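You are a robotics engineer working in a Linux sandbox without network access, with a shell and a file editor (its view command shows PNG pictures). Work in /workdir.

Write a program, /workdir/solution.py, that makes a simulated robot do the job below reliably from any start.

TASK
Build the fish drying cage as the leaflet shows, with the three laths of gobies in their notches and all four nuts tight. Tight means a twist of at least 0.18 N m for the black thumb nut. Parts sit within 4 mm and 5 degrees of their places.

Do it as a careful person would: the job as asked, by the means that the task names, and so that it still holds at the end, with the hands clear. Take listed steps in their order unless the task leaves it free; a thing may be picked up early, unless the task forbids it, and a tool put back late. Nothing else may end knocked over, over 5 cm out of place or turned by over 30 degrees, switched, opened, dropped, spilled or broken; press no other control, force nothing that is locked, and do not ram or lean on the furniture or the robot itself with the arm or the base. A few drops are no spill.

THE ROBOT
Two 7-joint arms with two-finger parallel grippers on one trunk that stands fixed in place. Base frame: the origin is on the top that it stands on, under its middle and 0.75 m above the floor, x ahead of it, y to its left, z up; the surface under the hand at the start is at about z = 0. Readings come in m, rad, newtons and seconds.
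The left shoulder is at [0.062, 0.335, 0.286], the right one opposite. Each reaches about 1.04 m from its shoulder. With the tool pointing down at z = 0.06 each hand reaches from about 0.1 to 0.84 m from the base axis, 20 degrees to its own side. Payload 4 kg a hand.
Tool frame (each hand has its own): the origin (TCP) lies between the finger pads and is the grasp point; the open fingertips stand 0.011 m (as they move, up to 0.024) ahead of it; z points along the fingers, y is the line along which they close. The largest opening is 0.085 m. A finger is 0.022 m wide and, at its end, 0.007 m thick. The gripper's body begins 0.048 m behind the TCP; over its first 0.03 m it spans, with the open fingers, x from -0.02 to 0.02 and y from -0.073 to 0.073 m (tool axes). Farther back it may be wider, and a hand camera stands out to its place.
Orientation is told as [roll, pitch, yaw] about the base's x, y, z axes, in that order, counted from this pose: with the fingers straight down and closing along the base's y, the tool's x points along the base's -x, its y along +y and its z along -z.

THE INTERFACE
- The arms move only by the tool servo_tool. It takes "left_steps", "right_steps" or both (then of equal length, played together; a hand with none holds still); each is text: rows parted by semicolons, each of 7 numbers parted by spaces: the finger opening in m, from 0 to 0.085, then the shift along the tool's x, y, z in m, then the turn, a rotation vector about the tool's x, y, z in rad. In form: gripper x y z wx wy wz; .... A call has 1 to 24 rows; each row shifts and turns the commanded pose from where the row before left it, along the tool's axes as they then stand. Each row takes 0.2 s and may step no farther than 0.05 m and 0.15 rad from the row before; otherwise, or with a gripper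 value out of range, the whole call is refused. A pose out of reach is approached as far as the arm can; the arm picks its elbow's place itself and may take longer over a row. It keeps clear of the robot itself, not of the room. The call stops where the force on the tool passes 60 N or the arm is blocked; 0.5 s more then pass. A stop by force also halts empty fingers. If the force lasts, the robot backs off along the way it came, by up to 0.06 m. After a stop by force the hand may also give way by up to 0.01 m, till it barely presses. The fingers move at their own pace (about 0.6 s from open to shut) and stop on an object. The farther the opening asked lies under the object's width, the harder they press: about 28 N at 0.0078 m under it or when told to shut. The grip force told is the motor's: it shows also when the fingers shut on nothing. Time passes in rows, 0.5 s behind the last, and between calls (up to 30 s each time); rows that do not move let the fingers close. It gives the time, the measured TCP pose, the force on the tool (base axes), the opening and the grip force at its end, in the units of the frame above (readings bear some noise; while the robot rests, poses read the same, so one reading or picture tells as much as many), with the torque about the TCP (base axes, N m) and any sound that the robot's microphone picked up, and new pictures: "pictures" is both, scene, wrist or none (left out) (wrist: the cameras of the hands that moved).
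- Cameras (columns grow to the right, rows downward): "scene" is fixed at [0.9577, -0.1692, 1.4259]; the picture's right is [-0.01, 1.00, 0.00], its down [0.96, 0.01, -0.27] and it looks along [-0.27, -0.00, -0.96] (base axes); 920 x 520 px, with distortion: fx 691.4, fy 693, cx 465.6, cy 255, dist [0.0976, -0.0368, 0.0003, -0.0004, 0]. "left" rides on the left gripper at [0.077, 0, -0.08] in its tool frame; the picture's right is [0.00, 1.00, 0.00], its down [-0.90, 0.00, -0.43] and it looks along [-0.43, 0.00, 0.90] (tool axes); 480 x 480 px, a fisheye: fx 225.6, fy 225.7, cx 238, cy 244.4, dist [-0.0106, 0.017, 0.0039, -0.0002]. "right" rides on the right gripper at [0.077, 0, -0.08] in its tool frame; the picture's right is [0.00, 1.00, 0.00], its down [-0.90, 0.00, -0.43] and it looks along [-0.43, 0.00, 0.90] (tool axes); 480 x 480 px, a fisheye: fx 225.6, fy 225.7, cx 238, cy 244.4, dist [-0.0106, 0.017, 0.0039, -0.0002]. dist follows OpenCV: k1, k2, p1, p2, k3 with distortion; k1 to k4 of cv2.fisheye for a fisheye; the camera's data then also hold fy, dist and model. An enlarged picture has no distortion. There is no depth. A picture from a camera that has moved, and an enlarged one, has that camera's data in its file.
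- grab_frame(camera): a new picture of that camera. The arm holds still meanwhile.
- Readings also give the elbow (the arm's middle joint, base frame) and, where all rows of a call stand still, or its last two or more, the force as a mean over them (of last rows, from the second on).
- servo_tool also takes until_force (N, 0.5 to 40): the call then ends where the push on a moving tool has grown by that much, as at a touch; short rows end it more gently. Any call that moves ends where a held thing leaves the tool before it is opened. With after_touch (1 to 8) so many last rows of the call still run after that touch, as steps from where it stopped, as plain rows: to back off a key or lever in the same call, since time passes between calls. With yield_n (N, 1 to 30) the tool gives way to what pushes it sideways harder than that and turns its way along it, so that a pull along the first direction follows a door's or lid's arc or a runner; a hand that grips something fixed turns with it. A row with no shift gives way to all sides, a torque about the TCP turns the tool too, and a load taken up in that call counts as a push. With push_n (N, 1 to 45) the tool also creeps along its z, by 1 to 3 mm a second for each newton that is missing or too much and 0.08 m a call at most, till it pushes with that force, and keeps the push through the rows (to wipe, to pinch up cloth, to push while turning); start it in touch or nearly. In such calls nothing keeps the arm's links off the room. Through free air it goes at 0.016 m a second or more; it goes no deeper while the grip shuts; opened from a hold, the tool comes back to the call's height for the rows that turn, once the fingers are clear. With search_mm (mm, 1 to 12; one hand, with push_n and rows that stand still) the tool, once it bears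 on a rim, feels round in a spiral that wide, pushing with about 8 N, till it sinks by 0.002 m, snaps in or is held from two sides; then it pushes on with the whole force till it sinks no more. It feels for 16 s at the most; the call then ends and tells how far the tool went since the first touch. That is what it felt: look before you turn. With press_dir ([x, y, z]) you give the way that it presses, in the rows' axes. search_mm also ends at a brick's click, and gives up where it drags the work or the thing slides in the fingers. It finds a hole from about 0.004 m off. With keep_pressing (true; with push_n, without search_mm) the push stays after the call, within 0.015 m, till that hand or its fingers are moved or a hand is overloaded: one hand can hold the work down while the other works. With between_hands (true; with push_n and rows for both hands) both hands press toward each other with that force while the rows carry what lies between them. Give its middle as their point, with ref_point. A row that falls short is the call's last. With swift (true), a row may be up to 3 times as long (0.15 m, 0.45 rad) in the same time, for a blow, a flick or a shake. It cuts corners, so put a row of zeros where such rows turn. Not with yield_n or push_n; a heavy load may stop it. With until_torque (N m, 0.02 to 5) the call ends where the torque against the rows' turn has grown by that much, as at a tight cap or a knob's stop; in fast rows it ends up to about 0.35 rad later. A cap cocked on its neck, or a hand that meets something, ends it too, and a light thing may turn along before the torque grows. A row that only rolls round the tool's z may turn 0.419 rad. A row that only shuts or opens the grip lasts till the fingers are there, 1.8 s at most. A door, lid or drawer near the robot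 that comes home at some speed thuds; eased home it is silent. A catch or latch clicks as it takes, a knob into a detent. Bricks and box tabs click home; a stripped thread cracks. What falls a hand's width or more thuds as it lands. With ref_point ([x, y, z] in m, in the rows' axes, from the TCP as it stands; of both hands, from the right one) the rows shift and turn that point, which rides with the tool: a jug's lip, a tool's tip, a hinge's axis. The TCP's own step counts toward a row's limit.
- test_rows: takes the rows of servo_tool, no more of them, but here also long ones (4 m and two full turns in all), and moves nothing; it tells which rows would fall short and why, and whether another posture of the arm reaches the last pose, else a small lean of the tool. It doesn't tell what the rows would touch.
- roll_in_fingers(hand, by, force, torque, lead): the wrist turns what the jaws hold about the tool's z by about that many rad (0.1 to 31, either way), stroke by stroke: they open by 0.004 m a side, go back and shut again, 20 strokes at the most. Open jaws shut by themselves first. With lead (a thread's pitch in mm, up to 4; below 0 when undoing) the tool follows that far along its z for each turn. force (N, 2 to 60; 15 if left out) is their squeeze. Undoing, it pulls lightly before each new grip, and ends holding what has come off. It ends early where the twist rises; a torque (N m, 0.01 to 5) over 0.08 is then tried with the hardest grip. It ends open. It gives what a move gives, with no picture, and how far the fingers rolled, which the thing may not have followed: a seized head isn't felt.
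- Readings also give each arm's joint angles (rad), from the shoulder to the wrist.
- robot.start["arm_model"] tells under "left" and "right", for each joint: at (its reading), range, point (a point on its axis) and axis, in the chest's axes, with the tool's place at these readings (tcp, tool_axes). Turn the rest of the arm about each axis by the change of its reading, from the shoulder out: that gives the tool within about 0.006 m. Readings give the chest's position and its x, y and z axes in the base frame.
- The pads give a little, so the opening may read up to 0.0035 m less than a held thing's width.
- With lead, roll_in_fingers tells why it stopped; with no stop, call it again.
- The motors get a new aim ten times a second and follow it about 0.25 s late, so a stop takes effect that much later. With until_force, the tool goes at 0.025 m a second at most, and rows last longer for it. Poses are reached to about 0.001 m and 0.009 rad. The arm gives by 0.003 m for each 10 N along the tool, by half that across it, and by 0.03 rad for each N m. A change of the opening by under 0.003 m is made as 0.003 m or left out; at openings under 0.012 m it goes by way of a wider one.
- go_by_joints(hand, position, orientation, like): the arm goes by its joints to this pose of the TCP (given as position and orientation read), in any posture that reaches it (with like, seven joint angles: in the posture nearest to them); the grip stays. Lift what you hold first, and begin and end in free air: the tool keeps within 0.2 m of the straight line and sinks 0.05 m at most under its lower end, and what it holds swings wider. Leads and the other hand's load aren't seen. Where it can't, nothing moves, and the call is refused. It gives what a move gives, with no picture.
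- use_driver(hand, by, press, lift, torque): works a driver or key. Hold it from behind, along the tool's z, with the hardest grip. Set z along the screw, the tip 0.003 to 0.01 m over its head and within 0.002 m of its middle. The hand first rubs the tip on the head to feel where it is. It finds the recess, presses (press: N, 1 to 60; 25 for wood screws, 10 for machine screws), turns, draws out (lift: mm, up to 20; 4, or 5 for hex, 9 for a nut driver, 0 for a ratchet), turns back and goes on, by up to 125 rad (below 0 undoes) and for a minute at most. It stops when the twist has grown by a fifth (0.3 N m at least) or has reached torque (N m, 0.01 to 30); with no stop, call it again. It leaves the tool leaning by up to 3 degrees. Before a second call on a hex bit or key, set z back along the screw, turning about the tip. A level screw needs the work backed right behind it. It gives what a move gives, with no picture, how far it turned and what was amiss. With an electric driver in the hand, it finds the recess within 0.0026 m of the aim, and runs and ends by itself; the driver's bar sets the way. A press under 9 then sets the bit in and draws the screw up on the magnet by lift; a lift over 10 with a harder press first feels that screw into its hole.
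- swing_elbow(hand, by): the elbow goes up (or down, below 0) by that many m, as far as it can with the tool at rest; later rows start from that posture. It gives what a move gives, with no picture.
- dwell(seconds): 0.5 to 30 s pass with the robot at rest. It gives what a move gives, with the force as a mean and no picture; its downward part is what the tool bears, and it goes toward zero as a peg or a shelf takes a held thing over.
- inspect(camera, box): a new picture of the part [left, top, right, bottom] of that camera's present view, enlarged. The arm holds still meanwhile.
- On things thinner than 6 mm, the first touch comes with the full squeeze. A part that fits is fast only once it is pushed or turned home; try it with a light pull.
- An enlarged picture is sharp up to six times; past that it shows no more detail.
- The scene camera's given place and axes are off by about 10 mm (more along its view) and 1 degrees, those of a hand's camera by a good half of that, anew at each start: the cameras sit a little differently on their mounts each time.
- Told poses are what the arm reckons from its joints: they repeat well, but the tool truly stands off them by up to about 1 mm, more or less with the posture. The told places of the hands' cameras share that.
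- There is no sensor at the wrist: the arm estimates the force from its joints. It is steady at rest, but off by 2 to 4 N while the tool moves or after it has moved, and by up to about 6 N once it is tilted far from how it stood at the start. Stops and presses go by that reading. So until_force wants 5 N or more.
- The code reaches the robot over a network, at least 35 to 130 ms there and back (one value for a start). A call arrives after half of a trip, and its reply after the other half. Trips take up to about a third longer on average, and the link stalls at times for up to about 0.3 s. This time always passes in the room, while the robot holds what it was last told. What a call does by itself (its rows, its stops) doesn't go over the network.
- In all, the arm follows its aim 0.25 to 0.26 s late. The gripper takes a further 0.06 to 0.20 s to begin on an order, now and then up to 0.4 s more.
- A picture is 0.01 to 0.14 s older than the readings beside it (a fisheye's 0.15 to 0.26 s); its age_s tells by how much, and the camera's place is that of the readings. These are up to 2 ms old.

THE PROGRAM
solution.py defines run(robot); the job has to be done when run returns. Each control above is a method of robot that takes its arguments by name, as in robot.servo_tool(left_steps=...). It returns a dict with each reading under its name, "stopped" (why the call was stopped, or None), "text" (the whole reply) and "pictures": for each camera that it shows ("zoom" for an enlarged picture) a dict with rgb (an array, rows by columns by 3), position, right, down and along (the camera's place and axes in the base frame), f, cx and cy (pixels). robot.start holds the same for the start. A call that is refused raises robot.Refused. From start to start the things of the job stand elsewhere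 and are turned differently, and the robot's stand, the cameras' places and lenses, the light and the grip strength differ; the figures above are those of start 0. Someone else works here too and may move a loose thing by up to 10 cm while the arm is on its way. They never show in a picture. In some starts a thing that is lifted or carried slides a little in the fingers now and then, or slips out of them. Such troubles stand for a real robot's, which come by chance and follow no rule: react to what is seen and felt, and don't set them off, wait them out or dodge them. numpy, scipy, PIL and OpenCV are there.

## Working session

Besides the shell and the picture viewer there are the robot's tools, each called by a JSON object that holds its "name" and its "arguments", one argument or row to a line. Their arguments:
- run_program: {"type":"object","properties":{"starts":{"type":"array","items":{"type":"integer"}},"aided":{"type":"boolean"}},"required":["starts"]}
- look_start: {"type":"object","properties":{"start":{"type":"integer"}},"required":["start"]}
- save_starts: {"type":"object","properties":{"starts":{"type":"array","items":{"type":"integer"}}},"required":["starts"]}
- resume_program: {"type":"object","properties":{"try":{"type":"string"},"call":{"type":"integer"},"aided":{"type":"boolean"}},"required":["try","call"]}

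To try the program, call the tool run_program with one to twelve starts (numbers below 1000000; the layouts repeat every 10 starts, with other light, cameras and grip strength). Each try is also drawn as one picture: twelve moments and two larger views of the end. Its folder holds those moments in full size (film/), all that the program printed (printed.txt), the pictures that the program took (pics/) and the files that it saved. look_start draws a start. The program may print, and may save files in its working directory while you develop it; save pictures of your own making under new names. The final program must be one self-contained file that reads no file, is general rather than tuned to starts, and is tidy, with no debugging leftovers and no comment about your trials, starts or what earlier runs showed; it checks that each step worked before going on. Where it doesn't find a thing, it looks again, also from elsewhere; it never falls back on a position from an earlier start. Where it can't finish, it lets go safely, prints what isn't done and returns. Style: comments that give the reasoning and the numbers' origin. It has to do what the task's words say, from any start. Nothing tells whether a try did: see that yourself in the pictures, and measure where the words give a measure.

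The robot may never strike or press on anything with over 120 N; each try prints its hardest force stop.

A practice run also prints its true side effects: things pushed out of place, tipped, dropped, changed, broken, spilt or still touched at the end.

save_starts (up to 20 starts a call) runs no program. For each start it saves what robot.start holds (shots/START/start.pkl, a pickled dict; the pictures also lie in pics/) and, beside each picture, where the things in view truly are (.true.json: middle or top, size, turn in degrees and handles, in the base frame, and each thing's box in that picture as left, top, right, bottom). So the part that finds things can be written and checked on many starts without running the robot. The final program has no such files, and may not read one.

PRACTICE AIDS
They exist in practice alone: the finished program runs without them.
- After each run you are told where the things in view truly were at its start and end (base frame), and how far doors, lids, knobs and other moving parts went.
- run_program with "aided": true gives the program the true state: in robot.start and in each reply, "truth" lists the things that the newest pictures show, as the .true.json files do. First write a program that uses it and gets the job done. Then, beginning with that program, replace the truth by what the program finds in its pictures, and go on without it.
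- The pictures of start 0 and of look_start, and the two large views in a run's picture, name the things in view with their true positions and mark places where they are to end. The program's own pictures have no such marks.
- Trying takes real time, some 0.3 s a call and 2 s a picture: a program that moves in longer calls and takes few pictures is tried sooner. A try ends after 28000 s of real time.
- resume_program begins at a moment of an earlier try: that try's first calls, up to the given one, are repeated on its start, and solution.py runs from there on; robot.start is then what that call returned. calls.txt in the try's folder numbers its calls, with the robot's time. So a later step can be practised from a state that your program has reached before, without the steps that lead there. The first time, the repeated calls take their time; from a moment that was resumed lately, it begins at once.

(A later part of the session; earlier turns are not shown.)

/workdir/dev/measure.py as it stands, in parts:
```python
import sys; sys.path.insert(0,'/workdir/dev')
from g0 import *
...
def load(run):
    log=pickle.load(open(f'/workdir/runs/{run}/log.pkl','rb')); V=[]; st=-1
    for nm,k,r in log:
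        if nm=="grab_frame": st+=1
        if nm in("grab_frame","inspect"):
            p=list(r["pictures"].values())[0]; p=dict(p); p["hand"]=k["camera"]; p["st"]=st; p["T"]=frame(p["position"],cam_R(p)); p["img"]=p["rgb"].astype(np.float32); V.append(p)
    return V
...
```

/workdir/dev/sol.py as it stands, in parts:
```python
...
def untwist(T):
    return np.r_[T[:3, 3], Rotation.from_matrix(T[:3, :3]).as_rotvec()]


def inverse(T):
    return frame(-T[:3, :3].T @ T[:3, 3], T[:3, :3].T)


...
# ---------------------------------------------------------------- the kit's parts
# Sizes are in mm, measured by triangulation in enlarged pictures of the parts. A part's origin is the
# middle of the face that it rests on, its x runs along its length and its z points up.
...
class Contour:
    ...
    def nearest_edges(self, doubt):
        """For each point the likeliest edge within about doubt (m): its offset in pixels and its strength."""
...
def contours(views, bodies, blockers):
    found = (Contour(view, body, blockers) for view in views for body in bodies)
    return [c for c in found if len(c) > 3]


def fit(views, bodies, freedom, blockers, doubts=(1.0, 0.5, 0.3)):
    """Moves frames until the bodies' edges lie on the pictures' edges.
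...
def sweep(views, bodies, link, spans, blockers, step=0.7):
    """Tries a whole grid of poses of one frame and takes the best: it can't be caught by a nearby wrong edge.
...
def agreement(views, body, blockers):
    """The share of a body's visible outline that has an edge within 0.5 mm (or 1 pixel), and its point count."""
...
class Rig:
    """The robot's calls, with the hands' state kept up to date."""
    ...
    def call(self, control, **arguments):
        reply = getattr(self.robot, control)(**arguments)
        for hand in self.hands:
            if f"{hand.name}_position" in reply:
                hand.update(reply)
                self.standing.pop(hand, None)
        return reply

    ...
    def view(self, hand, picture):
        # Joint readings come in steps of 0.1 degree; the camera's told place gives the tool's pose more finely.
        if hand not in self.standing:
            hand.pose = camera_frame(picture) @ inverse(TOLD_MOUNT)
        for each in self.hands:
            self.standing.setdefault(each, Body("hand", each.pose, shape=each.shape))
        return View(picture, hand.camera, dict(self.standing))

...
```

{"name": "run_program", "arguments": {
  "starts": [0,1,2,3,4,5,6,27,8,9,13,14],
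  "aided": true
}}

```text
start 0: the program ran to its end; ended at 34 s after 20 calls; force stops 0; side effects: none; picture: runs/008_start0/film.png
truly, at the start (base frame, m): grooved post middle [0.608, -0.28, 0.076], turned 90.0 degrees; grooved post middle [0.608, -0.21, 0.076], turned 180.0 degrees; grooved post middle [0.608, -0.14, 0.076], turned 90.0 degrees; grooved post middle [0.608, -0.07, 0.076], turned 180.0 degrees; long gauze panel middle [0.423, -0.465, 0.074], turned 90.0 degrees; long gauze panel middle [0.498, -0.465, 0.074], turned 90.0 degrees; short gauze panel middle [0.572, -0.445, 0.075], turned 90.0 degrees; short gauze panel middle [0.647, -0.445, 0.075], turned 90.0 degrees; lath of gobies middle [0.675, 0.11, 0.07], turned 180.0 degrees; lath of gobies middle [0.63, 0.11, 0.07], turned 180.0 degrees; lath of gobies middle [0.585, 0.11, 0.07], turned 180.0 degrees; cage roof middle [0.46, 0.11, 0.025], turned 90.0 degrees; black thumb nut middle [0.67, -0.28, 0.016], turned 90.0 degrees; black thumb nut middle [0.67, -0.21, 0.016], turned 90.0 degrees; black thumb nut middle [0.67, -0.14, 0.016], turned 90.0 degrees; black thumb nut middle [0.67, -0.07, 0.016], turned 90.0 degrees
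truly, at the end (base frame, m): grooved post middle [0.608, -0.28, 0.076], turned 90.0 degrees; grooved post middle [0.608, -0.21, 0.076], turned 180.0 degrees; grooved post middle [0.608, -0.14, 0.076], turned 90.0 degrees; grooved post middle [0.608, -0.07, 0.076], turned 180.0 degrees; long gauze panel middle [0.423, -0.465, 0.074], turned 90.0 degrees; long gauze panel middle [0.498, -0.465, 0.074], turned 90.0 degrees; short gauze panel middle [0.572, -0.445, 0.075], turned 90.0 degrees; short gauze panel middle [0.647, -0.445, 0.075], turned 90.0 degrees; lath of gobies middle [0.675, 0.11, 0.07], turned 180.0 degrees; lath of gobies middle [0.63, 0.11, 0.07], turned 180.0 degrees; lath of gobies middle [0.585, 0.11, 0.07], turned 180.0 degrees; cage roof middle [0.46, 0.11, 0.025], turned 90.0 degrees; black thumb nut middle [0.67, -0.28, 0.016], turned 90.0 degrees; black thumb nut middle [0.67, -0.21, 0.016], turned 90.0 degrees; black thumb nut middle [0.67, -0.14, 0.016], turned 90.0 degrees; black thumb nut middle [0.67, -0.07, 0.016], turned 90.0 degrees
None [-0.22   0.501  0.066  1.121 -0.033  1.52   0.284] [ 0.372  0.562 -0.017  1.019  0.012  1.56  -0.384]
None [ 0.077  0.183  0.323  1.585 -0.061  1.381 -1.318] [ 0.016  0.295 -0.337  1.45   0.098  1.41   1.216]
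None [ 0.08   0.291 -0.248  1.45   0.073  1.41   1.237] [ 0.002  0.182  0.23   1.585 -0.044  1.377 -1.333]
None [ 0.401  0.564  0.052  1.012 -0.03   1.569 -0.354] [-0.279  0.506 -0.042  1.112  0.021  1.527  0.243]
real s 31 cpu 1 {'servo_tool': 10, 'go_by_joints': 9, 'grab_frame': 8, 'inspect': 3} calls 21

start 1: the program ran to its end; ended at 35 s after 20 calls; force stops 0; side effects: none; picture: runs/008_start1/film.png
truly, at the start (base frame, m): grooved post middle [0.608, -0.08, 0.076], turned 90.0 degrees; grooved post middle [0.608, -0.01, 0.076], turned 180.0 degrees; grooved post middle [0.608, 0.06, 0.076], turned 90.0 degrees; grooved post middle [0.608, 0.13, 0.076], turned 180.0 degrees; long gauze panel middle [0.424, -0.265, 0.074], turned 90.0 degrees; long gauze panel middle [0.499, -0.265, 0.074], turned 90.0 degrees; short gauze panel middle [0.572, -0.245, 0.075], turned 90.0 degrees; short gauze panel middle [0.647, -0.245, 0.075], turned 90.0 degrees; lath of gobies middle [0.675, 0.31, 0.07], turned 180.0 degrees; lath of gobies middle [0.63, 0.31, 0.07], turned 180.0 degrees; lath of gobies middle [0.585, 0.31, 0.07], turned 180.0 degrees; cage roof middle [0.46, 0.31, 0.025], turned 90.0 degrees; black thumb nut middle [0.67, -0.08, 0.016], turned 90.0 degrees; black thumb nut middle [0.67, -0.01, 0.016], turned 90.0 degrees; black thumb nut middle [0.67, 0.06, 0.016], turned 90.0 degrees; black thumb nut middle [0.67, 0.13, 0.016], turned 90.0 degrees
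truly, at the end (base frame, m): grooved post middle [0.608, -0.08, 0.076], turned 90.0 degrees; grooved post middle [0.608, -0.01, 0.076], turned 180.0 degrees; grooved post middle [0.608, 0.06, 0.076], turned 90.0 degrees; grooved post middle [0.608, 0.13, 0.076], turned 180.0 degrees; long gauze panel middle [0.424, -0.265, 0.074], turned 90.0 degrees; long gauze panel middle [0.499, -0.265, 0.074], turned 90.0 degrees; short gauze panel middle [0.572, -0.245, 0.075], turned 90.0 degrees; short gauze panel middle [0.647, -0.245, 0.075], turned 90.0 degrees; lath of gobies middle [0.675, 0.31, 0.07], turned 180.0 degrees; lath of gobies middle [0.63, 0.31, 0.07], turned 180.0 degrees; lath of gobies middle [0.585, 0.31, 0.07], turned 180.0 degrees; cage roof middle [0.46, 0.31, 0.025], turned 90.0 degrees; black thumb nut middle [0.67, -0.08, 0.016], turned 90.0 degrees; black thumb nut middle [0.67, -0.01, 0.016], turned 90.0 degrees; black thumb nut middle [0.67, 0.06, 0.016], turned 90.0 degrees; black thumb nut middle [0.67, 0.13, 0.016], turned 90.0 degrees
None [-0.244  0.503  0.021  1.117 -0.01   1.522  0.267] [ 0.363  0.564 -0.033  1.014  0.021  1.564 -0.391]
None [ 0.037  0.183  0.278  1.585 -0.054  1.381 -1.319] [ 0.005  0.3   -0.353  1.447  0.106  1.415  1.208]
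None [ 0.049  0.29  -0.288  1.456  0.082  1.407  1.229] [-0.009  0.187  0.216  1.58  -0.038  1.384 -1.339]
None [ 0.386  0.559  0.017  1.023 -0.009  1.557 -0.372] [-0.269  0.506 -0.024  1.112  0.012  1.527  0.248]
real s 35 cpu 1 {'servo_tool': 11, 'go_by_joints': 9, 'grab_frame': 10, 'inspect': 4} calls 21

start 2: the program ran to its end; ended at 34 s after 20 calls; force stops 0; side effects: none; picture: runs/008_start2/film.png
truly, at the start (base frame, m): grooved post middle [0.608, -0.08, 0.076], turned 90.0 degrees; grooved post middle [0.608, -0.01, 0.076], turned 180.0 degrees; grooved post middle [0.608, 0.06, 0.076], turned 90.0 degrees; grooved post middle [0.608, 0.13, 0.076], turned 180.0 degrees; long gauze panel middle [0.424, -0.265, 0.074], turned 90.0 degrees; long gauze panel middle [0.499, -0.265, 0.074], turned 90.0 degrees; short gauze panel middle [0.572, -0.245, 0.075], turned 90.0 degrees; short gauze panel middle [0.647, -0.245, 0.075], turned 90.0 degrees; lath of gobies middle [0.675, 0.31, 0.07], turned 180.0 degrees; lath of gobies middle [0.63, 0.31, 0.07], turned 180.0 degrees; lath of gobies middle [0.585, 0.31, 0.07], turned 180.0 degrees; cage roof middle [0.46, 0.31, 0.025], turned 90.0 degrees; black thumb nut middle [0.67, -0.08, 0.016], turned 90.0 degrees; black thumb nut middle [0.67, -0.01, 0.016], turned 90.0 degrees; black thumb nut middle [0.67, 0.06, 0.016], turned 90.0 degrees; black thumb nut middle [0.67, 0.13, 0.016], turned 90.0 degrees
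truly, at the end (base frame, m): grooved post middle [0.608, -0.08, 0.076], turned 90.0 degrees; grooved post middle [0.608, -0.01, 0.076], turned 180.0 degrees; grooved post middle [0.608, 0.06, 0.076], turned 90.0 degrees; grooved post middle [0.608, 0.13, 0.076], turned 180.0 degrees; long gauze panel middle [0.424, -0.265, 0.074], turned 90.0 degrees; long gauze panel middle [0.499, -0.265, 0.074], turned 90.0 degrees; short gauze panel middle [0.572, -0.245, 0.075], turned 90.0 degrees; short gauze panel middle [0.647, -0.245, 0.075], turned 90.0 degrees; lath of gobies middle [0.675, 0.31, 0.07], turned 180.0 degrees; lath of gobies middle [0.63, 0.31, 0.07], turned 180.0 degrees; lath of gobies middle [0.585, 0.31, 0.07], turned 180.0 degrees; cage roof middle [0.46, 0.31, 0.025], turned 90.0 degrees; black thumb nut middle [0.67, -0.08, 0.016], turned 90.0 degrees; black thumb nut middle [0.67, -0.01, 0.016], turned 90.0 degrees; black thumb nut middle [0.67, 0.06, 0.016], turned 90.0 degrees; black thumb nut middle [0.67, 0.13, 0.016], turned 90.0 degrees
None [-0.222  0.503  0.068  1.115 -0.035  1.525  0.283] [ 0.367  0.562 -0.023  1.019  0.012  1.56  -0.389]
None [ 0.073  0.182  0.323  1.588 -0.063  1.379 -1.312] [ 0.01   0.297 -0.342  1.452  0.099  1.408  1.215]
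None [ 0.077  0.286 -0.246  1.457  0.07   1.405  1.246] [-0.003  0.183  0.225  1.583 -0.044  1.381 -1.333]
None [ 0.405  0.557  0.054  1.026 -0.026  1.557 -0.36 ] [-0.29   0.503 -0.056  1.119  0.024  1.518  0.241]
real s 31 cpu 1 {'servo_tool': 11, 'go_by_joints': 10, 'grab_frame': 8, 'inspect': 3} calls 21

start 3: the program ran to its end; ended at 34 s after 20 calls; force stops 0; side effects: none; picture: runs/008_start3/film.png
truly, at the start (base frame, m): grooved post middle [0.608, -0.28, 0.076], turned 90.0 degrees; grooved post middle [0.608, -0.21, 0.076], turned 180.0 degrees; grooved post middle [0.608, -0.14, 0.076], turned 90.0 degrees; grooved post middle [0.608, -0.07, 0.076], turned 180.0 degrees; long gauze panel middle [0.423, -0.465, 0.074], turned 90.0 degrees; long gauze panel middle [0.498, -0.465, 0.074], turned 90.0 degrees; short gauze panel middle [0.572, -0.445, 0.075], turned 90.0 degrees; short gauze panel middle [0.647, -0.445, 0.075], turned 90.0 degrees; lath of gobies middle [0.675, 0.11, 0.07], turned 180.0 degrees; lath of gobies middle [0.63, 0.11, 0.07], turned 180.0 degrees; lath of gobies middle [0.585, 0.11, 0.07], turned 180.0 degrees; cage roof middle [0.46, 0.11, 0.025], turned 90.0 degrees; black thumb nut middle [0.67, -0.28, 0.016], turned 90.0 degrees; black thumb nut middle [0.67, -0.21, 0.016], turned 90.0 degrees; black thumb nut middle [0.67, -0.14, 0.016], turned 90.0 degrees; black thumb nut middle [0.67, -0.07, 0.016], turned 90.0 degrees
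truly, at the end (base frame, m): grooved post middle [0.608, -0.28, 0.076], turned 90.0 degrees; grooved post middle [0.608, -0.21, 0.076], turned 180.0 degrees; grooved post middle [0.608, -0.14, 0.076], turned 90.0 degrees; grooved post middle [0.608, -0.07, 0.076], turned 180.0 degrees; long gauze panel middle [0.423, -0.465, 0.074], turned 90.0 degrees; long gauze panel middle [0.498, -0.465, 0.074], turned 90.0 degrees; short gauze panel middle [0.572, -0.445, 0.075], turned 90.0 degrees; short gauze panel middle [0.647, -0.445, 0.075], turned 90.0 degrees; lath of gobies middle [0.675, 0.11, 0.07], turned 180.0 degrees; lath of gobies middle [0.63, 0.11, 0.07], turned 180.0 degrees; lath of gobies middle [0.585, 0.11, 0.07], turned 180.0 degrees; cage roof middle [0.46, 0.11, 0.025], turned 90.0 degrees; black thumb nut middle [0.67, -0.28, 0.016], turned 90.0 degrees; black thumb nut middle [0.67, -0.21, 0.016], turned 90.0 degrees; black thumb nut middle [0.67, -0.14, 0.016], turned 90.0 degrees; black thumb nut middle [0.67, -0.07, 0.016], turned 90.0 degrees
None [-0.211  0.501  0.084  1.119 -0.04   1.524  0.288] [ 0.367  0.564 -0.023  1.012  0.012  1.567 -0.382]
None [ 0.091  0.182  0.339  1.59  -0.063  1.377 -1.311] [ 0.012  0.297 -0.342  1.449  0.103  1.414  1.211]
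None [ 0.093  0.286 -0.23   1.454  0.07   1.407  1.239] [ 0.     0.183  0.229  1.585 -0.044  1.379 -1.335]
None [ 0.412  0.562  0.066  1.018 -0.035  1.566 -0.356] [-0.281  0.508 -0.047  1.108  0.024  1.531  0.237]
real s 31 cpu 1 {'servo_tool': 10, 'go_by_joints': 10, 'grab_frame': 7, 'inspect': 3} calls 21

start 4: the program ran to its end; ended at 34 s after 20 calls; force stops 0; side effects: none; picture: runs/008_start4/film.png
truly, at the start (base frame, m): grooved post middle [0.608, -0.28, 0.076], turned 90.0 degrees; grooved post middle [0.608, -0.21, 0.076], turned 180.0 degrees; grooved post middle [0.608, -0.14, 0.076], turned 90.0 degrees; grooved post middle [0.608, -0.07, 0.076], turned 180.0 degrees; long gauze panel middle [0.423, -0.465, 0.074], turned 90.0 degrees; long gauze panel middle [0.498, -0.465, 0.074], turned 90.0 degrees; short gauze panel middle [0.572, -0.445, 0.075], turned 90.0 degrees; short gauze panel middle [0.647, -0.445, 0.075], turned 90.0 degrees; lath of gobies middle [0.675, 0.11, 0.07], turned 180.0 degrees; lath of gobies middle [0.63, 0.11, 0.07], turned 180.0 degrees; lath of gobies middle [0.585, 0.11, 0.07], turned 180.0 degrees; cage roof middle [0.46, 0.11, 0.025], turned 90.0 degrees; black thumb nut middle [0.67, -0.28, 0.016], turned 90.0 degrees; black thumb nut middle [0.67, -0.21, 0.016], turned 90.0 degrees; black thumb nut middle [0.67, -0.14, 0.016], turned 90.0 degrees; black thumb nut middle [0.67, -0.07, 0.016], turned 90.0 degrees
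truly, at the end (base frame, m): grooved post middle [0.608, -0.28, 0.076], turned 90.0 degrees; grooved post middle [0.608, -0.21, 0.076], turned 180.0 degrees; grooved post middle [0.608, -0.14, 0.076], turned 90.0 degrees; grooved post middle [0.608, -0.07, 0.076], turned 180.0 degrees; long gauze panel middle [0.423, -0.465, 0.074], turned 90.0 degrees; long gauze panel middle [0.498, -0.465, 0.074], turned 90.0 degrees; short gauze panel middle [0.572, -0.445, 0.075], turned 90.0 degrees; short gauze panel middle [0.647, -0.445, 0.075], turned 90.0 degrees; lath of gobies middle [0.675, 0.11, 0.07], turned 180.0 degrees; lath of gobies middle [0.63, 0.11, 0.07], turned 180.0 degrees; lath of gobies middle [0.585, 0.11, 0.07], turned 180.0 degrees; cage roof middle [0.46, 0.11, 0.025], turned 90.0 degrees; black thumb nut middle [0.67, -0.28, 0.016], turned 90.0 degrees; black thumb nut middle [0.67, -0.21, 0.016], turned 90.0 degrees; black thumb nut middle [0.67, -0.14, 0.016], turned 90.0 degrees; black thumb nut middle [0.67, -0.07, 0.016], turned 90.0 degrees
None [-0.23   0.501  0.045  1.121 -0.021  1.52   0.271] [ 0.339  0.564 -0.077  1.016  0.037  1.562 -0.405]
None [ 0.061  0.182  0.3    1.59  -0.052  1.375 -1.326] [-0.028  0.302 -0.4    1.45   0.119  1.41   1.196]
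None [ 0.063  0.291 -0.265  1.449  0.073  1.414  1.239] [-0.04   0.182  0.182  1.581 -0.037  1.379 -1.344]
None [ 0.396  0.562  0.038  1.018 -0.021  1.562 -0.365] [-0.286  0.501 -0.056  1.122  0.026  1.517  0.236]
real s 31 cpu 1 {'servo_tool': 10, 'go_by_joints': 9, 'grab_frame': 8, 'inspect': 3} calls 21

start 5: the program ran to its end; ended at 35 s after 20 calls; force stops 0; side effects: none; picture: runs/008_start5/film.png
truly, at the start (base frame, m): grooved post middle [0.608, -0.28, 0.076], turned 90.0 degrees; grooved post middle [0.608, -0.21, 0.076], turned 180.0 degrees; grooved post middle [0.608, -0.14, 0.076], turned 90.0 degrees; grooved post middle [0.608, -0.07, 0.076], turned 180.0 degrees; long gauze panel middle [0.424, -0.465, 0.074], turned 90.0 degrees; long gauze panel middle [0.499, -0.465, 0.074], turned 90.0 degrees; short gauze panel middle [0.572, -0.445, 0.075], turned 90.0 degrees; short gauze panel middle [0.647, -0.445, 0.075], turned 90.0 degrees; lath of gobies middle [0.675, 0.11, 0.07], turned 180.0 degrees; lath of gobies middle [0.63, 0.11, 0.07], turned 180.0 degrees; lath of gobies middle [0.585, 0.11, 0.07], turned 180.0 degrees; cage roof middle [0.46, 0.11, 0.025], turned 90.0 degrees; black thumb nut middle [0.67, -0.28, 0.016], turned 90.0 degrees; black thumb nut middle [0.67, -0.21, 0.016], turned 90.0 degrees; black thumb nut middle [0.67, -0.14, 0.016], turned 90.0 degrees; black thumb nut middle [0.67, -0.07, 0.016], turned 90.0 degrees
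truly, at the end (base frame, m): grooved post middle [0.608, -0.28, 0.076], turned 90.0 degrees; grooved post middle [0.608, -0.21, 0.076], turned 180.0 degrees; grooved post middle [0.608, -0.14, 0.076], turned 90.0 degrees; grooved post middle [0.608, -0.07, 0.076], turned 180.0 degrees; long gauze panel middle [0.424, -0.465, 0.074], turned 90.0 degrees; long gauze panel middle [0.499, -0.465, 0.074], turned 90.0 degrees; short gauze panel middle [0.572, -0.445, 0.075], turned 90.0 degrees; short gauze panel middle [0.647, -0.445, 0.075], turned 90.0 degrees; lath of gobies middle [0.675, 0.11, 0.07], turned 180.0 degrees; lath of gobies middle [0.63, 0.11, 0.07], turned 180.0 degrees; lath of gobies middle [0.585, 0.11, 0.07], turned 180.0 degrees; cage roof middle [0.46, 0.11, 0.025], turned 90.0 degrees; black thumb nut middle [0.67, -0.28, 0.016], turned 90.0 degrees; black thumb nut middle [0.67, -0.21, 0.016], turned 90.0 degrees; black thumb nut middle [0.67, -0.14, 0.016], turned 90.0 degrees; black thumb nut middle [0.67, -0.07, 0.016], turned 90.0 degrees
None [-0.213  0.501  0.079  1.119 -0.037  1.525  0.283] [ 0.368  0.565 -0.019  1.011  0.01   1.569 -0.387]
None [ 0.084  0.182  0.333  1.59  -0.065  1.377 -1.312] [ 0.016  0.297 -0.339  1.449  0.099  1.412  1.211]
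None [ 0.087  0.288 -0.239  1.456  0.072  1.407  1.244] [-0.002  0.182  0.229  1.585 -0.045  1.377 -1.332]
None [ 0.41   0.56   0.063  1.019 -0.03   1.562 -0.358] [-0.284  0.501 -0.047  1.121  0.019  1.52   0.239]
real s 35 cpu 1 {'servo_tool': 11, 'go_by_joints': 10, 'grab_frame': 10, 'inspect': 5} calls 21

start 6: the program ran to its end; ended at 36 s after 20 calls; force stops 0; side effects: none; picture: runs/008_start6/film.png
truly, at the start (base frame, m): grooved post middle [0.608, -0.08, 0.076], turned 90.0 degrees; grooved post middle [0.608, -0.01, 0.076], turned 180.0 degrees; grooved post middle [0.608, 0.06, 0.076], turned 90.0 degrees; grooved post middle [0.608, 0.13, 0.076], turned 180.0 degrees; long gauze panel middle [0.424, -0.265, 0.074], turned 90.0 degrees; long gauze panel middle [0.499, -0.265, 0.074], turned 90.0 degrees; short gauze panel middle [0.572, -0.245, 0.075], turned 90.0 degrees; short gauze panel middle [0.647, -0.245, 0.075], turned 90.0 degrees; lath of gobies middle [0.675, 0.31, 0.07], turned 180.0 degrees; lath of gobies middle [0.63, 0.31, 0.07], turned 180.0 degrees; lath of gobies middle [0.585, 0.31, 0.07], turned 180.0 degrees; cage roof middle [0.46, 0.31, 0.025], turned 90.0 degrees; black thumb nut middle [0.67, -0.08, 0.016], turned 90.0 degrees; black thumb nut middle [0.67, -0.01, 0.016], turned 90.0 degrees; black thumb nut middle [0.67, 0.06, 0.016], turned 90.0 degrees; black thumb nut middle [0.67, 0.13, 0.016], turned 90.0 degrees
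truly, at the end (base frame, m): grooved post middle [0.608, -0.08, 0.076], turned 90.0 degrees; grooved post middle [0.608, -0.01, 0.076], turned 180.0 degrees; grooved post middle [0.608, 0.06, 0.076], turned 90.0 degrees; grooved post middle [0.608, 0.13, 0.076], turned 180.0 degrees; long gauze panel middle [0.424, -0.265, 0.074], turned 90.0 degrees; long gauze panel middle [0.499, -0.265, 0.074], turned 90.0 degrees; short gauze panel middle [0.572, -0.245, 0.075], turned 90.0 degrees; short gauze panel middle [0.647, -0.245, 0.075], turned 90.0 degrees; lath of gobies middle [0.675, 0.31, 0.07], turned 180.0 degrees; lath of gobies middle [0.63, 0.31, 0.07], turned 180.0 degrees; lath of gobies middle [0.585, 0.31, 0.07], turned 180.0 degrees; cage roof middle [0.46, 0.31, 0.025], turned 90.0 degrees; black thumb nut middle [0.67, -0.08, 0.016], turned 90.0 degrees; black thumb nut middle [0.67, -0.01, 0.016], turned 90.0 degrees; black thumb nut middle [0.67, 0.06, 0.016], turned 90.0 degrees; black thumb nut middle [0.67, 0.13, 0.016], turned 90.0 degrees
None [-0.236  0.503  0.04   1.115 -0.019  1.525  0.271] [ 0.339  0.565 -0.08   1.016  0.044  1.564 -0.403]
None [ 0.054  0.182  0.297  1.59  -0.056  1.375 -1.325] [-0.031  0.304 -0.403  1.45   0.12   1.412  1.192]
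None [ 0.065  0.29  -0.271  1.454  0.082  1.408  1.227] [-0.042  0.182  0.176  1.583 -0.035  1.377 -1.349]
None [ 0.394  0.564  0.033  1.012 -0.017  1.567 -0.363] [-0.286  0.501 -0.059  1.121  0.031  1.52   0.234]
real s 34 cpu 1 {'servo_tool': 11, 'go_by_joints': 11, 'grab_frame': 8, 'inspect': 4} calls 21

start 27: the program ran to its end; ended at 34 s after 20 calls; force stops 0; side effects: none; picture: runs/008_start27/film.png
truly, at the start (base frame, m): grooved post middle [0.608, -0.08, 0.076], turned 90.0 degrees; grooved post middle [0.608, -0.01, 0.076], turned 180.0 degrees; grooved post middle [0.608, 0.06, 0.076], turned 90.0 degrees; grooved post middle [0.608, 0.13, 0.076], turned 180.0 degrees; long gauze panel middle [0.424, -0.265, 0.074], turned 90.0 degrees; long gauze panel middle [0.499, -0.265, 0.074], turned 90.0 degrees; short gauze panel middle [0.572, -0.245, 0.075], turned 90.0 degrees; short gauze panel middle [0.647, -0.245, 0.075], turned 90.0 degrees; lath of gobies middle [0.675, 0.31, 0.07], turned 180.0 degrees; lath of gobies middle [0.63, 0.31, 0.07], turned 180.0 degrees; lath of gobies middle [0.585, 0.31, 0.07], turned 180.0 degrees; cage roof middle [0.46, 0.31, 0.025], turned 90.0 degrees; black thumb nut middle [0.67, -0.08, 0.016], turned 90.0 degrees; black thumb nut middle [0.67, -0.01, 0.016], turned 90.0 degrees; black thumb nut middle [0.67, 0.06, 0.016], turned 90.0 degrees; black thumb nut middle [0.67, 0.13, 0.016], turned 90.0 degrees
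truly, at the end (base frame, m): grooved post middle [0.608, -0.08, 0.076], turned 90.0 degrees; grooved post middle [0.608, -0.01, 0.076], turned 180.0 degrees; grooved post middle [0.608, 0.06, 0.076], turned 90.0 degrees; grooved post middle [0.608, 0.13, 0.076], turned 180.0 degrees; long gauze panel middle [0.424, -0.265, 0.074], turned 90.0 degrees; long gauze panel middle [0.499, -0.265, 0.074], turned 90.0 degrees; short gauze panel middle [0.572, -0.245, 0.075], turned 90.0 degrees; short gauze panel middle [0.647, -0.245, 0.075], turned 90.0 degrees; lath of gobies middle [0.675, 0.31, 0.07], turned 180.0 degrees; lath of gobies middle [0.63, 0.31, 0.07], turned 180.0 degrees; lath of gobies middle [0.585, 0.31, 0.07], turned 180.0 degrees; cage roof middle [0.46, 0.31, 0.025], turned 90.0 degrees; black thumb nut middle [0.67, -0.08, 0.016], turned 90.0 degrees; black thumb nut middle [0.67, -0.01, 0.016], turned 90.0 degrees; black thumb nut middle [0.67, 0.06, 0.016], turned 90.0 degrees; black thumb nut middle [0.67, 0.13, 0.016], turned 90.0 degrees
None [-0.23   0.501  0.049  1.119 -0.023  1.524  0.274] [ 0.354  0.562 -0.047  1.018  0.023  1.56  -0.393]
None [ 0.059  0.182  0.304  1.588 -0.059  1.379 -1.312] [-0.007  0.298 -0.367  1.452  0.108  1.41   1.203]
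None [ 0.065  0.288 -0.265  1.454  0.075  1.407  1.237] [-0.017  0.182  0.206  1.585 -0.035  1.377 -1.344]
None [ 0.394  0.564  0.038  1.012 -0.021  1.567 -0.361] [-0.276  0.506 -0.033  1.114  0.017  1.525  0.244]
real s 31 cpu 1 {'servo_tool': 10, 'go_by_joints': 10, 'grab_frame': 8, 'inspect': 3} calls 21

start 8: the program ran to its end; ended at 34 s after 20 calls; force stops 0; side effects: none; picture: runs/008_start8/film.png
truly, at the start (base frame, m): grooved post middle [0.608, -0.28, 0.076], turned 90.0 degrees; grooved post middle [0.608, -0.21, 0.076], turned 180.0 degrees; grooved post middle [0.608, -0.14, 0.076], turned 90.0 degrees; grooved post middle [0.608, -0.07, 0.076], turned 180.0 degrees; long gauze panel middle [0.423, -0.465, 0.074], turned 90.0 degrees; long gauze panel middle [0.498, -0.465, 0.074], turned 90.0 degrees; short gauze panel middle [0.572, -0.445, 0.075], turned 90.0 degrees; short gauze panel middle [0.647, -0.445, 0.075], turned 90.0 degrees; lath of gobies middle [0.675, 0.11, 0.07], turned 180.0 degrees; lath of gobies middle [0.63, 0.11, 0.07], turned 180.0 degrees; lath of gobies middle [0.585, 0.11, 0.07], turned 180.0 degrees; cage roof middle [0.46, 0.11, 0.025], turned 90.0 degrees; black thumb nut middle [0.67, -0.28, 0.016], turned 90.0 degrees; black thumb nut middle [0.67, -0.21, 0.016], turned 90.0 degrees; black thumb nut middle [0.67, -0.14, 0.016], turned 90.0 degrees; black thumb nut middle [0.67, -0.07, 0.016], turned 90.0 degrees
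truly, at the end (base frame, m): grooved post middle [0.608, -0.28, 0.076], turned 90.0 degrees; grooved post middle [0.608, -0.21, 0.076], turned 180.0 degrees; grooved post middle [0.608, -0.14, 0.076], turned 90.0 degrees; grooved post middle [0.608, -0.07, 0.076], turned 180.0 degrees; long gauze panel middle [0.423, -0.465, 0.074], turned 90.0 degrees; long gauze panel middle [0.498, -0.465, 0.074], turned 90.0 degrees; short gauze panel middle [0.572, -0.445, 0.075], turned 90.0 degrees; short gauze panel middle [0.647, -0.445, 0.075], turned 90.0 degrees; lath of gobies middle [0.675, 0.11, 0.07], turned 180.0 degrees; lath of gobies middle [0.63, 0.11, 0.07], turned 180.0 degrees; lath of gobies middle [0.585, 0.11, 0.07], turned 180.0 degrees; cage roof middle [0.46, 0.11, 0.025], turned 90.0 degrees; black thumb nut middle [0.67, -0.28, 0.016], turned 90.0 degrees; black thumb nut middle [0.67, -0.21, 0.016], turned 90.0 degrees; black thumb nut middle [0.67, -0.14, 0.016], turned 90.0 degrees; black thumb nut middle [0.67, -0.07, 0.016], turned 90.0 degrees
None [-0.23   0.503  0.051  1.115 -0.024  1.527  0.274] [ 0.354  0.564 -0.047  1.018  0.024  1.562 -0.393]
None [ 0.065  0.182  0.305  1.588 -0.056  1.379 -1.326] [-0.007  0.298 -0.367  1.45   0.108  1.41   1.206]
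None [ 0.068  0.291 -0.264  1.45   0.075  1.41   1.237] [-0.017  0.183  0.208  1.581 -0.038  1.382 -1.339]
None [ 0.398  0.562  0.042  1.018 -0.023  1.562 -0.363] [-0.272  0.506 -0.031  1.112  0.017  1.527  0.244]
real s 29 cpu 1 {'servo_tool': 9, 'go_by_joints': 9, 'grab_frame': 8, 'inspect': 3} calls 21

start 9: the program ran to its end; ended at 34 s after 20 calls; force stops 0; side effects: none; picture: runs/008_start9/film.png
truly, at the start (base frame, m): grooved post middle [0.608, -0.28, 0.076], turned 90.0 degrees; grooved post middle [0.608, -0.21, 0.076], turned 180.0 degrees; grooved post middle [0.608, -0.14, 0.076], turned 90.0 degrees; grooved post middle [0.608, -0.07, 0.076], turned 180.0 degrees; long gauze panel middle [0.424, -0.465, 0.074], turned 90.0 degrees; long gauze panel middle [0.499, -0.465, 0.074], turned 90.0 degrees; short gauze panel middle [0.572, -0.445, 0.075], turned 90.0 degrees; short gauze panel middle [0.647, -0.445, 0.075], turned 90.0 degrees; lath of gobies middle [0.675, 0.11, 0.07], turned 180.0 degrees; lath of gobies middle [0.63, 0.11, 0.07], turned 180.0 degrees; lath of gobies middle [0.585, 0.11, 0.07], turned 180.0 degrees; cage roof middle [0.46, 0.11, 0.025], turned 90.0 degrees; black thumb nut middle [0.67, -0.28, 0.016], turned 90.0 degrees; black thumb nut middle [0.67, -0.21, 0.016], turned 90.0 degrees; black thumb nut middle [0.67, -0.14, 0.016], turned 90.0 degrees; black thumb nut middle [0.67, -0.07, 0.016], turned 90.0 degrees
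truly, at the end (base frame, m): grooved post middle [0.608, -0.28, 0.076], turned 90.0 degrees; grooved post middle [0.608, -0.21, 0.076], turned 180.0 degrees; grooved post middle [0.608, -0.14, 0.076], turned 90.0 degrees; grooved post middle [0.608, -0.07, 0.076], turned 180.0 degrees; long gauze panel middle [0.424, -0.465, 0.074], turned 90.0 degrees; long gauze panel middle [0.499, -0.465, 0.074], turned 90.0 degrees; short gauze panel middle [0.572, -0.445, 0.075], turned 90.0 degrees; short gauze panel middle [0.647, -0.445, 0.075], turned 90.0 degrees; lath of gobies middle [0.675, 0.11, 0.07], turned 180.0 degrees; lath of gobies middle [0.63, 0.11, 0.07], turned 180.0 degrees; lath of gobies middle [0.585, 0.11, 0.07], turned 180.0 degrees; cage roof middle [0.46, 0.11, 0.025], turned 90.0 degrees; black thumb nut middle [0.67, -0.28, 0.016], turned 90.0 degrees; black thumb nut middle [0.67, -0.21, 0.016], turned 90.0 degrees; black thumb nut middle [0.67, -0.14, 0.016], turned 90.0 degrees; black thumb nut middle [0.67, -0.07, 0.016], turned 90.0 degrees
None [-0.216  0.499  0.073  1.122 -0.033  1.52   0.283] [ 0.353  0.564 -0.047  1.014  0.021  1.564 -0.393]
None [ 0.08   0.18   0.328  1.59  -0.059  1.375 -1.316] [-0.007  0.298 -0.367  1.452  0.108  1.407  1.206]
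None [ 0.084  0.288 -0.243  1.454  0.073  1.41   1.243] [-0.016  0.182  0.206  1.585 -0.037  1.375 -1.342]
None [ 0.407  0.562  0.058  1.016 -0.03   1.566 -0.358] [-0.274  0.506 -0.033  1.11   0.016  1.529  0.241]
real s 32 cpu 1 {'servo_tool': 11, 'go_by_joints': 10, 'grab_frame': 8, 'inspect': 3} calls 21

start 13: the program ran to its end; ended at 32 s after 20 calls; force stops 0; side effects: none; picture: runs/008_start13/film.png
truly, at the start (base frame, m): grooved post middle [0.608, -0.28, 0.076], turned 90.0 degrees; grooved post middle [0.608, -0.21, 0.076], turned 180.0 degrees; grooved post middle [0.608, -0.14, 0.076], turned 90.0 degrees; grooved post middle [0.608, -0.07, 0.076], turned 180.0 degrees; long gauze panel middle [0.424, -0.465, 0.074], turned 90.0 degrees; long gauze panel middle [0.499, -0.465, 0.074], turned 90.0 degrees; short gauze panel middle [0.572, -0.445, 0.075], turned 90.0 degrees; short gauze panel middle [0.647, -0.445, 0.075], turned 90.0 degrees; lath of gobies middle [0.675, 0.11, 0.07], turned 180.0 degrees; lath of gobies middle [0.63, 0.11, 0.07], turned 180.0 degrees; lath of gobies middle [0.585, 0.11, 0.07], turned 180.0 degrees; cage roof middle [0.46, 0.11, 0.025], turned 90.0 degrees; black thumb nut middle [0.67, -0.28, 0.016], turned 90.0 degrees; black thumb nut middle [0.67, -0.21, 0.016], turned 90.0 degrees; black thumb nut middle [0.67, -0.14, 0.016], turned 90.0 degrees; black thumb nut middle [0.67, -0.07, 0.016], turned 90.0 degrees
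truly, at the end (base frame, m): grooved post middle [0.608, -0.28, 0.076], turned 90.0 degrees; grooved post middle [0.608, -0.21, 0.076], turned 180.0 degrees; grooved post middle [0.608, -0.14, 0.076], turned 90.0 degrees; grooved post middle [0.608, -0.07, 0.076], turned 180.0 degrees; long gauze panel middle [0.424, -0.465, 0.074], turned 90.0 degrees; long gauze panel middle [0.499, -0.465, 0.074], turned 90.0 degrees; short gauze panel middle [0.572, -0.445, 0.075], turned 90.0 degrees; short gauze panel middle [0.647, -0.445, 0.075], turned 90.0 degrees; lath of gobies middle [0.675, 0.11, 0.07], turned 180.0 degrees; lath of gobies middle [0.63, 0.11, 0.07], turned 180.0 degrees; lath of gobies middle [0.585, 0.11, 0.07], turned 180.0 degrees; cage roof middle [0.46, 0.11, 0.025], turned 90.0 degrees; black thumb nut middle [0.67, -0.28, 0.016], turned 90.0 degrees; black thumb nut middle [0.67, -0.21, 0.016], turned 90.0 degrees; black thumb nut middle [0.67, -0.14, 0.016], turned 90.0 degrees; black thumb nut middle [0.67, -0.07, 0.016], turned 90.0 degrees
None [-0.213  0.503  0.082  1.114 -0.04   1.529  0.29 ] [ 0.353  0.562 -0.047  1.018  0.023  1.56  -0.394]
None [ 0.084  0.185  0.339  1.585 -0.066  1.382 -1.309] [-0.005  0.302 -0.368  1.447  0.11   1.415  1.208]
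None [ 0.087  0.286 -0.234  1.454  0.068  1.405  1.248] [-0.019  0.185  0.206  1.58  -0.04   1.386 -1.34 ]
None [ 0.407  0.565  0.063  1.012 -0.035  1.571 -0.353] [-0.276  0.506 -0.035  1.112  0.016  1.527  0.248]
real s 28 cpu 1 {'servo_tool': 10, 'go_by_joints': 8, 'grab_frame': 7, 'inspect': 3} calls 21

start 14: the program ran to its end; ended at 35 s after 20 calls; force stops 0; side effects: none; picture: runs/008_start14/film.png
truly, at the start (base frame, m): grooved post middle [0.608, -0.28, 0.076], turned 90.0 degrees; grooved post middle [0.608, -0.21, 0.076], turned 180.0 degrees; grooved post middle [0.608, -0.14, 0.076], turned 90.0 degrees; grooved post middle [0.608, -0.07, 0.076], turned 180.0 degrees; long gauze panel middle [0.423, -0.465, 0.074], turned 90.0 degrees; long gauze panel middle [0.498, -0.465, 0.074], turned 90.0 degrees; short gauze panel middle [0.572, -0.445, 0.075], turned 90.0 degrees; short gauze panel middle [0.647, -0.445, 0.075], turned 90.0 degrees; lath of gobies middle [0.675, 0.11, 0.07], turned 180.0 degrees; lath of gobies middle [0.63, 0.11, 0.07], turned 180.0 degrees; lath of gobies middle [0.585, 0.11, 0.07], turned 180.0 degrees; cage roof middle [0.46, 0.11, 0.025], turned 90.0 degrees; black thumb nut middle [0.67, -0.28, 0.016], turned 90.0 degrees; black thumb nut middle [0.67, -0.21, 0.016], turned 90.0 degrees; black thumb nut middle [0.67, -0.14, 0.016], turned 90.0 degrees; black thumb nut middle [0.67, -0.07, 0.016], turned 90.0 degrees
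truly, at the end (base frame, m): grooved post middle [0.608, -0.28, 0.076], turned 90.0 degrees; grooved post middle [0.608, -0.21, 0.076], turned 180.0 degrees; grooved post middle [0.608, -0.14, 0.076], turned 90.0 degrees; grooved post middle [0.608, -0.07, 0.076], turned 180.0 degrees; long gauze panel middle [0.423, -0.465, 0.074], turned 90.0 degrees; long gauze panel middle [0.498, -0.465, 0.074], turned 90.0 degrees; short gauze panel middle [0.572, -0.445, 0.075], turned 90.0 degrees; short gauze panel middle [0.647, -0.445, 0.075], turned 90.0 degrees; lath of gobies middle [0.675, 0.11, 0.07], turned 180.0 degrees; lath of gobies middle [0.63, 0.11, 0.07], turned 180.0 degrees; lath of gobies middle [0.585, 0.11, 0.07], turned 180.0 degrees; cage roof middle [0.46, 0.11, 0.025], turned 90.0 degrees; black thumb nut middle [0.67, -0.28, 0.016], turned 90.0 degrees; black thumb nut middle [0.67, -0.21, 0.016], turned 90.0 degrees; black thumb nut middle [0.67, -0.14, 0.016], turned 90.0 degrees; black thumb nut middle [0.67, -0.07, 0.016], turned 90.0 degrees
None [-0.241  0.504  0.028  1.112 -0.014  1.529  0.271] [ 0.367  0.562 -0.023  1.016  0.012  1.564 -0.386]
None [ 0.047  0.18   0.286  1.59  -0.052  1.375 -1.325] [ 0.014  0.298 -0.342  1.449  0.103  1.412  1.216]
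None [ 0.056  0.291 -0.281  1.452  0.084  1.41   1.229] [-0.002  0.183  0.227  1.583 -0.042  1.381 -1.337]
None [ 0.393  0.564  0.026  1.014 -0.012  1.566 -0.372] [-0.29   0.503 -0.052  1.117  0.021  1.522  0.241]
real s 32 cpu 1 {'servo_tool': 10, 'go_by_joints': 9, 'grab_frame': 9, 'inspect': 4} calls 21
```

```bash
ls /workdir/runs
```

```text
002_start6
003_start6
005_start0
006_start0
007_start0
008_start0
008_start1
008_start13
008_start14
008_start2
008_start27
008_start3
008_start4
008_start5
008_start6
008_start8
008_start9
```

```bash
cd /workdir; ls src dev; cat > dev/replay.py <<'EOF'
"""dev: load logs, replay them, draw overlays"""
import sys, pickle, importlib, cv2, numpy as np, glob
sys.path.insert(0,'/workdir/dev')
def load_log(run):
    log=pickle.load(open(f'/workdir/runs/{run}/log.pkl','rb'))
    return log
def unpack(r):
    r=dict(r)
    if r.get("pictures"): r["pictures"]={c:dict(p,rgb=cv2.imdecode(p["rgb"],1)) for c,p in r["pictures"].items()}
    return r
class End(BaseException): pass
class Replay:
    class Refused(Exception): pass
    def __init__(s,run,stop=None):
        s.log=load_log(run); s.start=unpack(s.log[0][2]); s.i=0; s.stop=stop
    def __getattr__(s,name):
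        def g(**k):
            s.i+=1
            if s.i>=len(s.log) or (s.stop and s.i>s.stop): raise End(f"end at {s.i}")
            n,kk,r=s.log[s.i]
            if n!=name: raise End(f"diverged at {s.i}: {name} vs {n}")
            if "refused" in r: raise s.Refused(r["refused"])
            return unpack(r)
        return g
def views_of(S,run,stop=None):
    """all views of a log, with a rig"""
    log=load_log(run); rp=Replay(run); rig=S.Rig(rp); V=[]
    for n,k,r in log[1:stop]:
        if "refused" in r: rp.i+=1; continue
        r=rig.call(n,**k)
        if n in("grab_frame","inspect") and k["camera"]!="scene":
            h=rig.hands[k["camera"]=="right"]; v=rig.view(h,list(r["pictures"].values())[0]); v.index=rp.i; V.append(v)
    return rig,V
def draw(S,view,bodies,blockers,up=1.5,label=""):
    im=cv2.resize(view.rgb.astype(np.uint8),None,fx=up,fy=up,interpolation=cv2.INTER_CUBIC)
    for c in S.contours([view],bodies,blockers):
        off,st=c.nearest_edges(0.3e-3); ok=(np.abs(off)<np.maximum(1,0.5e-3*c.scale))&(st>S.FAINT)
        for u,cr,o in zip(c.pixels,c.crease,ok):
            cv2.circle(im,tuple(int(a) for a in np.round(((u+.5)*up-.5)*16)),14,((0,255,0) if not cr else (0,200,255)) if o else (255,0,0),-1,cv2.LINE_AA,4)
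    cv2.putText(im,label,(4,16),0,.5,(255,0,255),1)
    return im
def sheet(ims,out,cols=3):
    ims=list(ims); h=max(i.shape[0] for i in ims); w=max(i.shape[1] for i in ims)
    ims=[np.pad(i,((0,h-i.shape[0]),(0,w-i.shape[1]),(0,0))) for i in ims]
    while len(ims)%cols: ims.append(ims[0]*0)
    cv2.imwrite(out,np.vstack([np.hstack(ims[i:i+cols]) for i in range(0,len(ims),cols)])[...,::-1])
EOF
cat > dev/t1.py <<'EOF'
from replay import *
import sol as S, time
np.set_printoptions(precision=2,suppress=True,linewidth=170)
ims=[]
for st in [0,1,2,3,4,5,6,27,8,9,13,14]:
    rig,V=views_of(S,f"008_start{st}")
    for h in rig.hands:
        t=time.time()
        mine=[v for v in V if v.camera is h.camera]; fe=[v for v in mine if v.fisheye is not None]; z=[v for v in mine if v.fisheye is None]
        S.sweep(fe,[h],h.camera,(14,14,14,0,0,0),[],step=1.0)
        a=S.untwist(S.inverse(S.TOLD_MOUNT)@h.camera.pose)*1e3
        S.fit(mine,[h],{h.camera:(6,6,6,15,15,15)},[],(1.5,1,0.7,0.5,0.3,0.3))
        print(st,h.name,a[:3],S.untwist(S.inverse(S.TOLD_MOUNT)@h.camera.pose)*1e3,np.round(S.agreement(z,h,[]),2),round(time.time()-t,1))
        if st in (0,3,5): ims.append(draw(S,z[0],[h],[],1.3))
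sheet(ims,"/tmp/a.png")
EOF
cd dev; python3 t1.py
```

```text
dev:
base0.py
cam.py
dims.json
exp_survey.py
g0.py
hook.py
kin.py
m2.py
m3.py
m4.py
m5.py
m6.py
m7.py
m8.py
measure.py
mont.py
sol.py

src:
10_head.py
20_shapes.py
30_vision.py
50_arms.py
0 left [ 4.31  0.   -7.  ] [ 3.54  0.6  -6.31 -5.58  6.69 -5.62] [  0.99 124.  ] 0.1
0 right [-9.69  0.    0.  ] [-8.08  0.65  2.21 -3.05 -4.05 17.39] [  1. 138.] 0.1
1 left [ 6.46 -1.75  0.  ] [ 5.26 -0.9  -1.45 -3.31  2.67 -5.51] [  1. 134.] 0.1
1 right [ 6.46 -1.75 -3.5 ] [ 6.02 -1.   -5.22 -7.49  0.58  1.23] [  0.98 126.  ] 0.2
2 left [ 4.31 -3.5   3.5 ] [ 4.73 -2.55  3.49  1.01 -4.09  0.82] [  0.99 144.  ] 0.1
2 right [ -2.15   3.5  -10.5 ] [ -3.45   4.44 -10.87  -7.25   9.82   3.91] [  0.99 122.  ] 0.1
3 left [4.31 5.25 0.  ] [ 3.76  5.94 -1.54 -7.6   5.64  2.46] [  0.98 128.  ] 0.2
3 right [-1.08  1.75 10.5 ] [-1.19  1.36  8.95  1.15  4.57  5.95] [  0.99 152.  ] 0.2
4 left [  3.23  -5.25 -10.5 ] [ 2.83 -6.08 -9.87 -2.48  4.63 -7.67] [  0.99 126.  ] 0.2
4 right [3.23 0.   7.  ] [ 1.91 -0.95  9.02 -1.27  7.12  1.85] [  1. 154.] 0.2
5 left [3.23 8.75 7.  ] [ 2.32  7.31  5.86 -8.2  11.45 -1.61] [  0.99 138.  ] 0.2
5 right [-3.23  5.25 -3.5 ] [ -2.76   6.22  -6.01 -15.21  -7.67   0.8 ] [  0.99 118.  ] 0.2
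6 left [3.23 3.5  3.5 ] [ 1.62  2.66  3.7  -4.67  9.    2.97] [  0.99 142.  ] 0.2
6 right [ 1.08 -5.25 14.  ] [ 0.72 -3.98 10.89  2.27  2.06 -6.4 ] [  1. 162.] 0.1
27 left [ 2.15  8.75 14.  ] [ 0.94  7.19 16.58 -0.75  9.91 -0.53] [  0.98 164.  ] 0.1
27 right [-9.69  3.5  -3.5 ] [-8.91  4.02 -1.4   2.52 -0.56  4.73] [  1. 130.] 0.1
8 left [-4.31  0.   10.5 ] [-4.53 -0.46  8.78 -6.62 -3.33 -7.92] [  0.98 154.  ] 0.1
8 right [10.77  1.75  3.5 ] [ 8.46  1.27  5.   -4.42 15.43 -1.32] [  0.99 140.  ] 0.1
9 left [-1.08 -1.75 10.5 ] [-1.78 -0.21  7.6   0.18  4.84 -3.67] [  0.98 152.  ] 0.1
9 right [1.08 3.5  3.5 ] [-0.16  3.81  2.58  0.19  6.48 -3.06] [  0.99 136.  ] 0.1
13 left [-0.    1.75  0.  ] [ -0.6    2.18  -0.04  -3.03  -5.28 -13.35] [  0.99 132.  ] 0.1
13 right [2.15 7.   7.  ] [ 0.3   6.22  4.61 -8.01 12.03  5.25] [  0.99 136.  ] 0.1
14 left [-4.31 -3.5  10.5 ] [-4.72 -1.87  8.33  6.12  4.94 -4.55] [  0.99 154.  ] 0.1
14 right [-1.08  1.75 -3.5 ] [-0.97  2.31 -1.67  0.88 -1.89 -4.62] [  0.99 130.  ] 0.1
```

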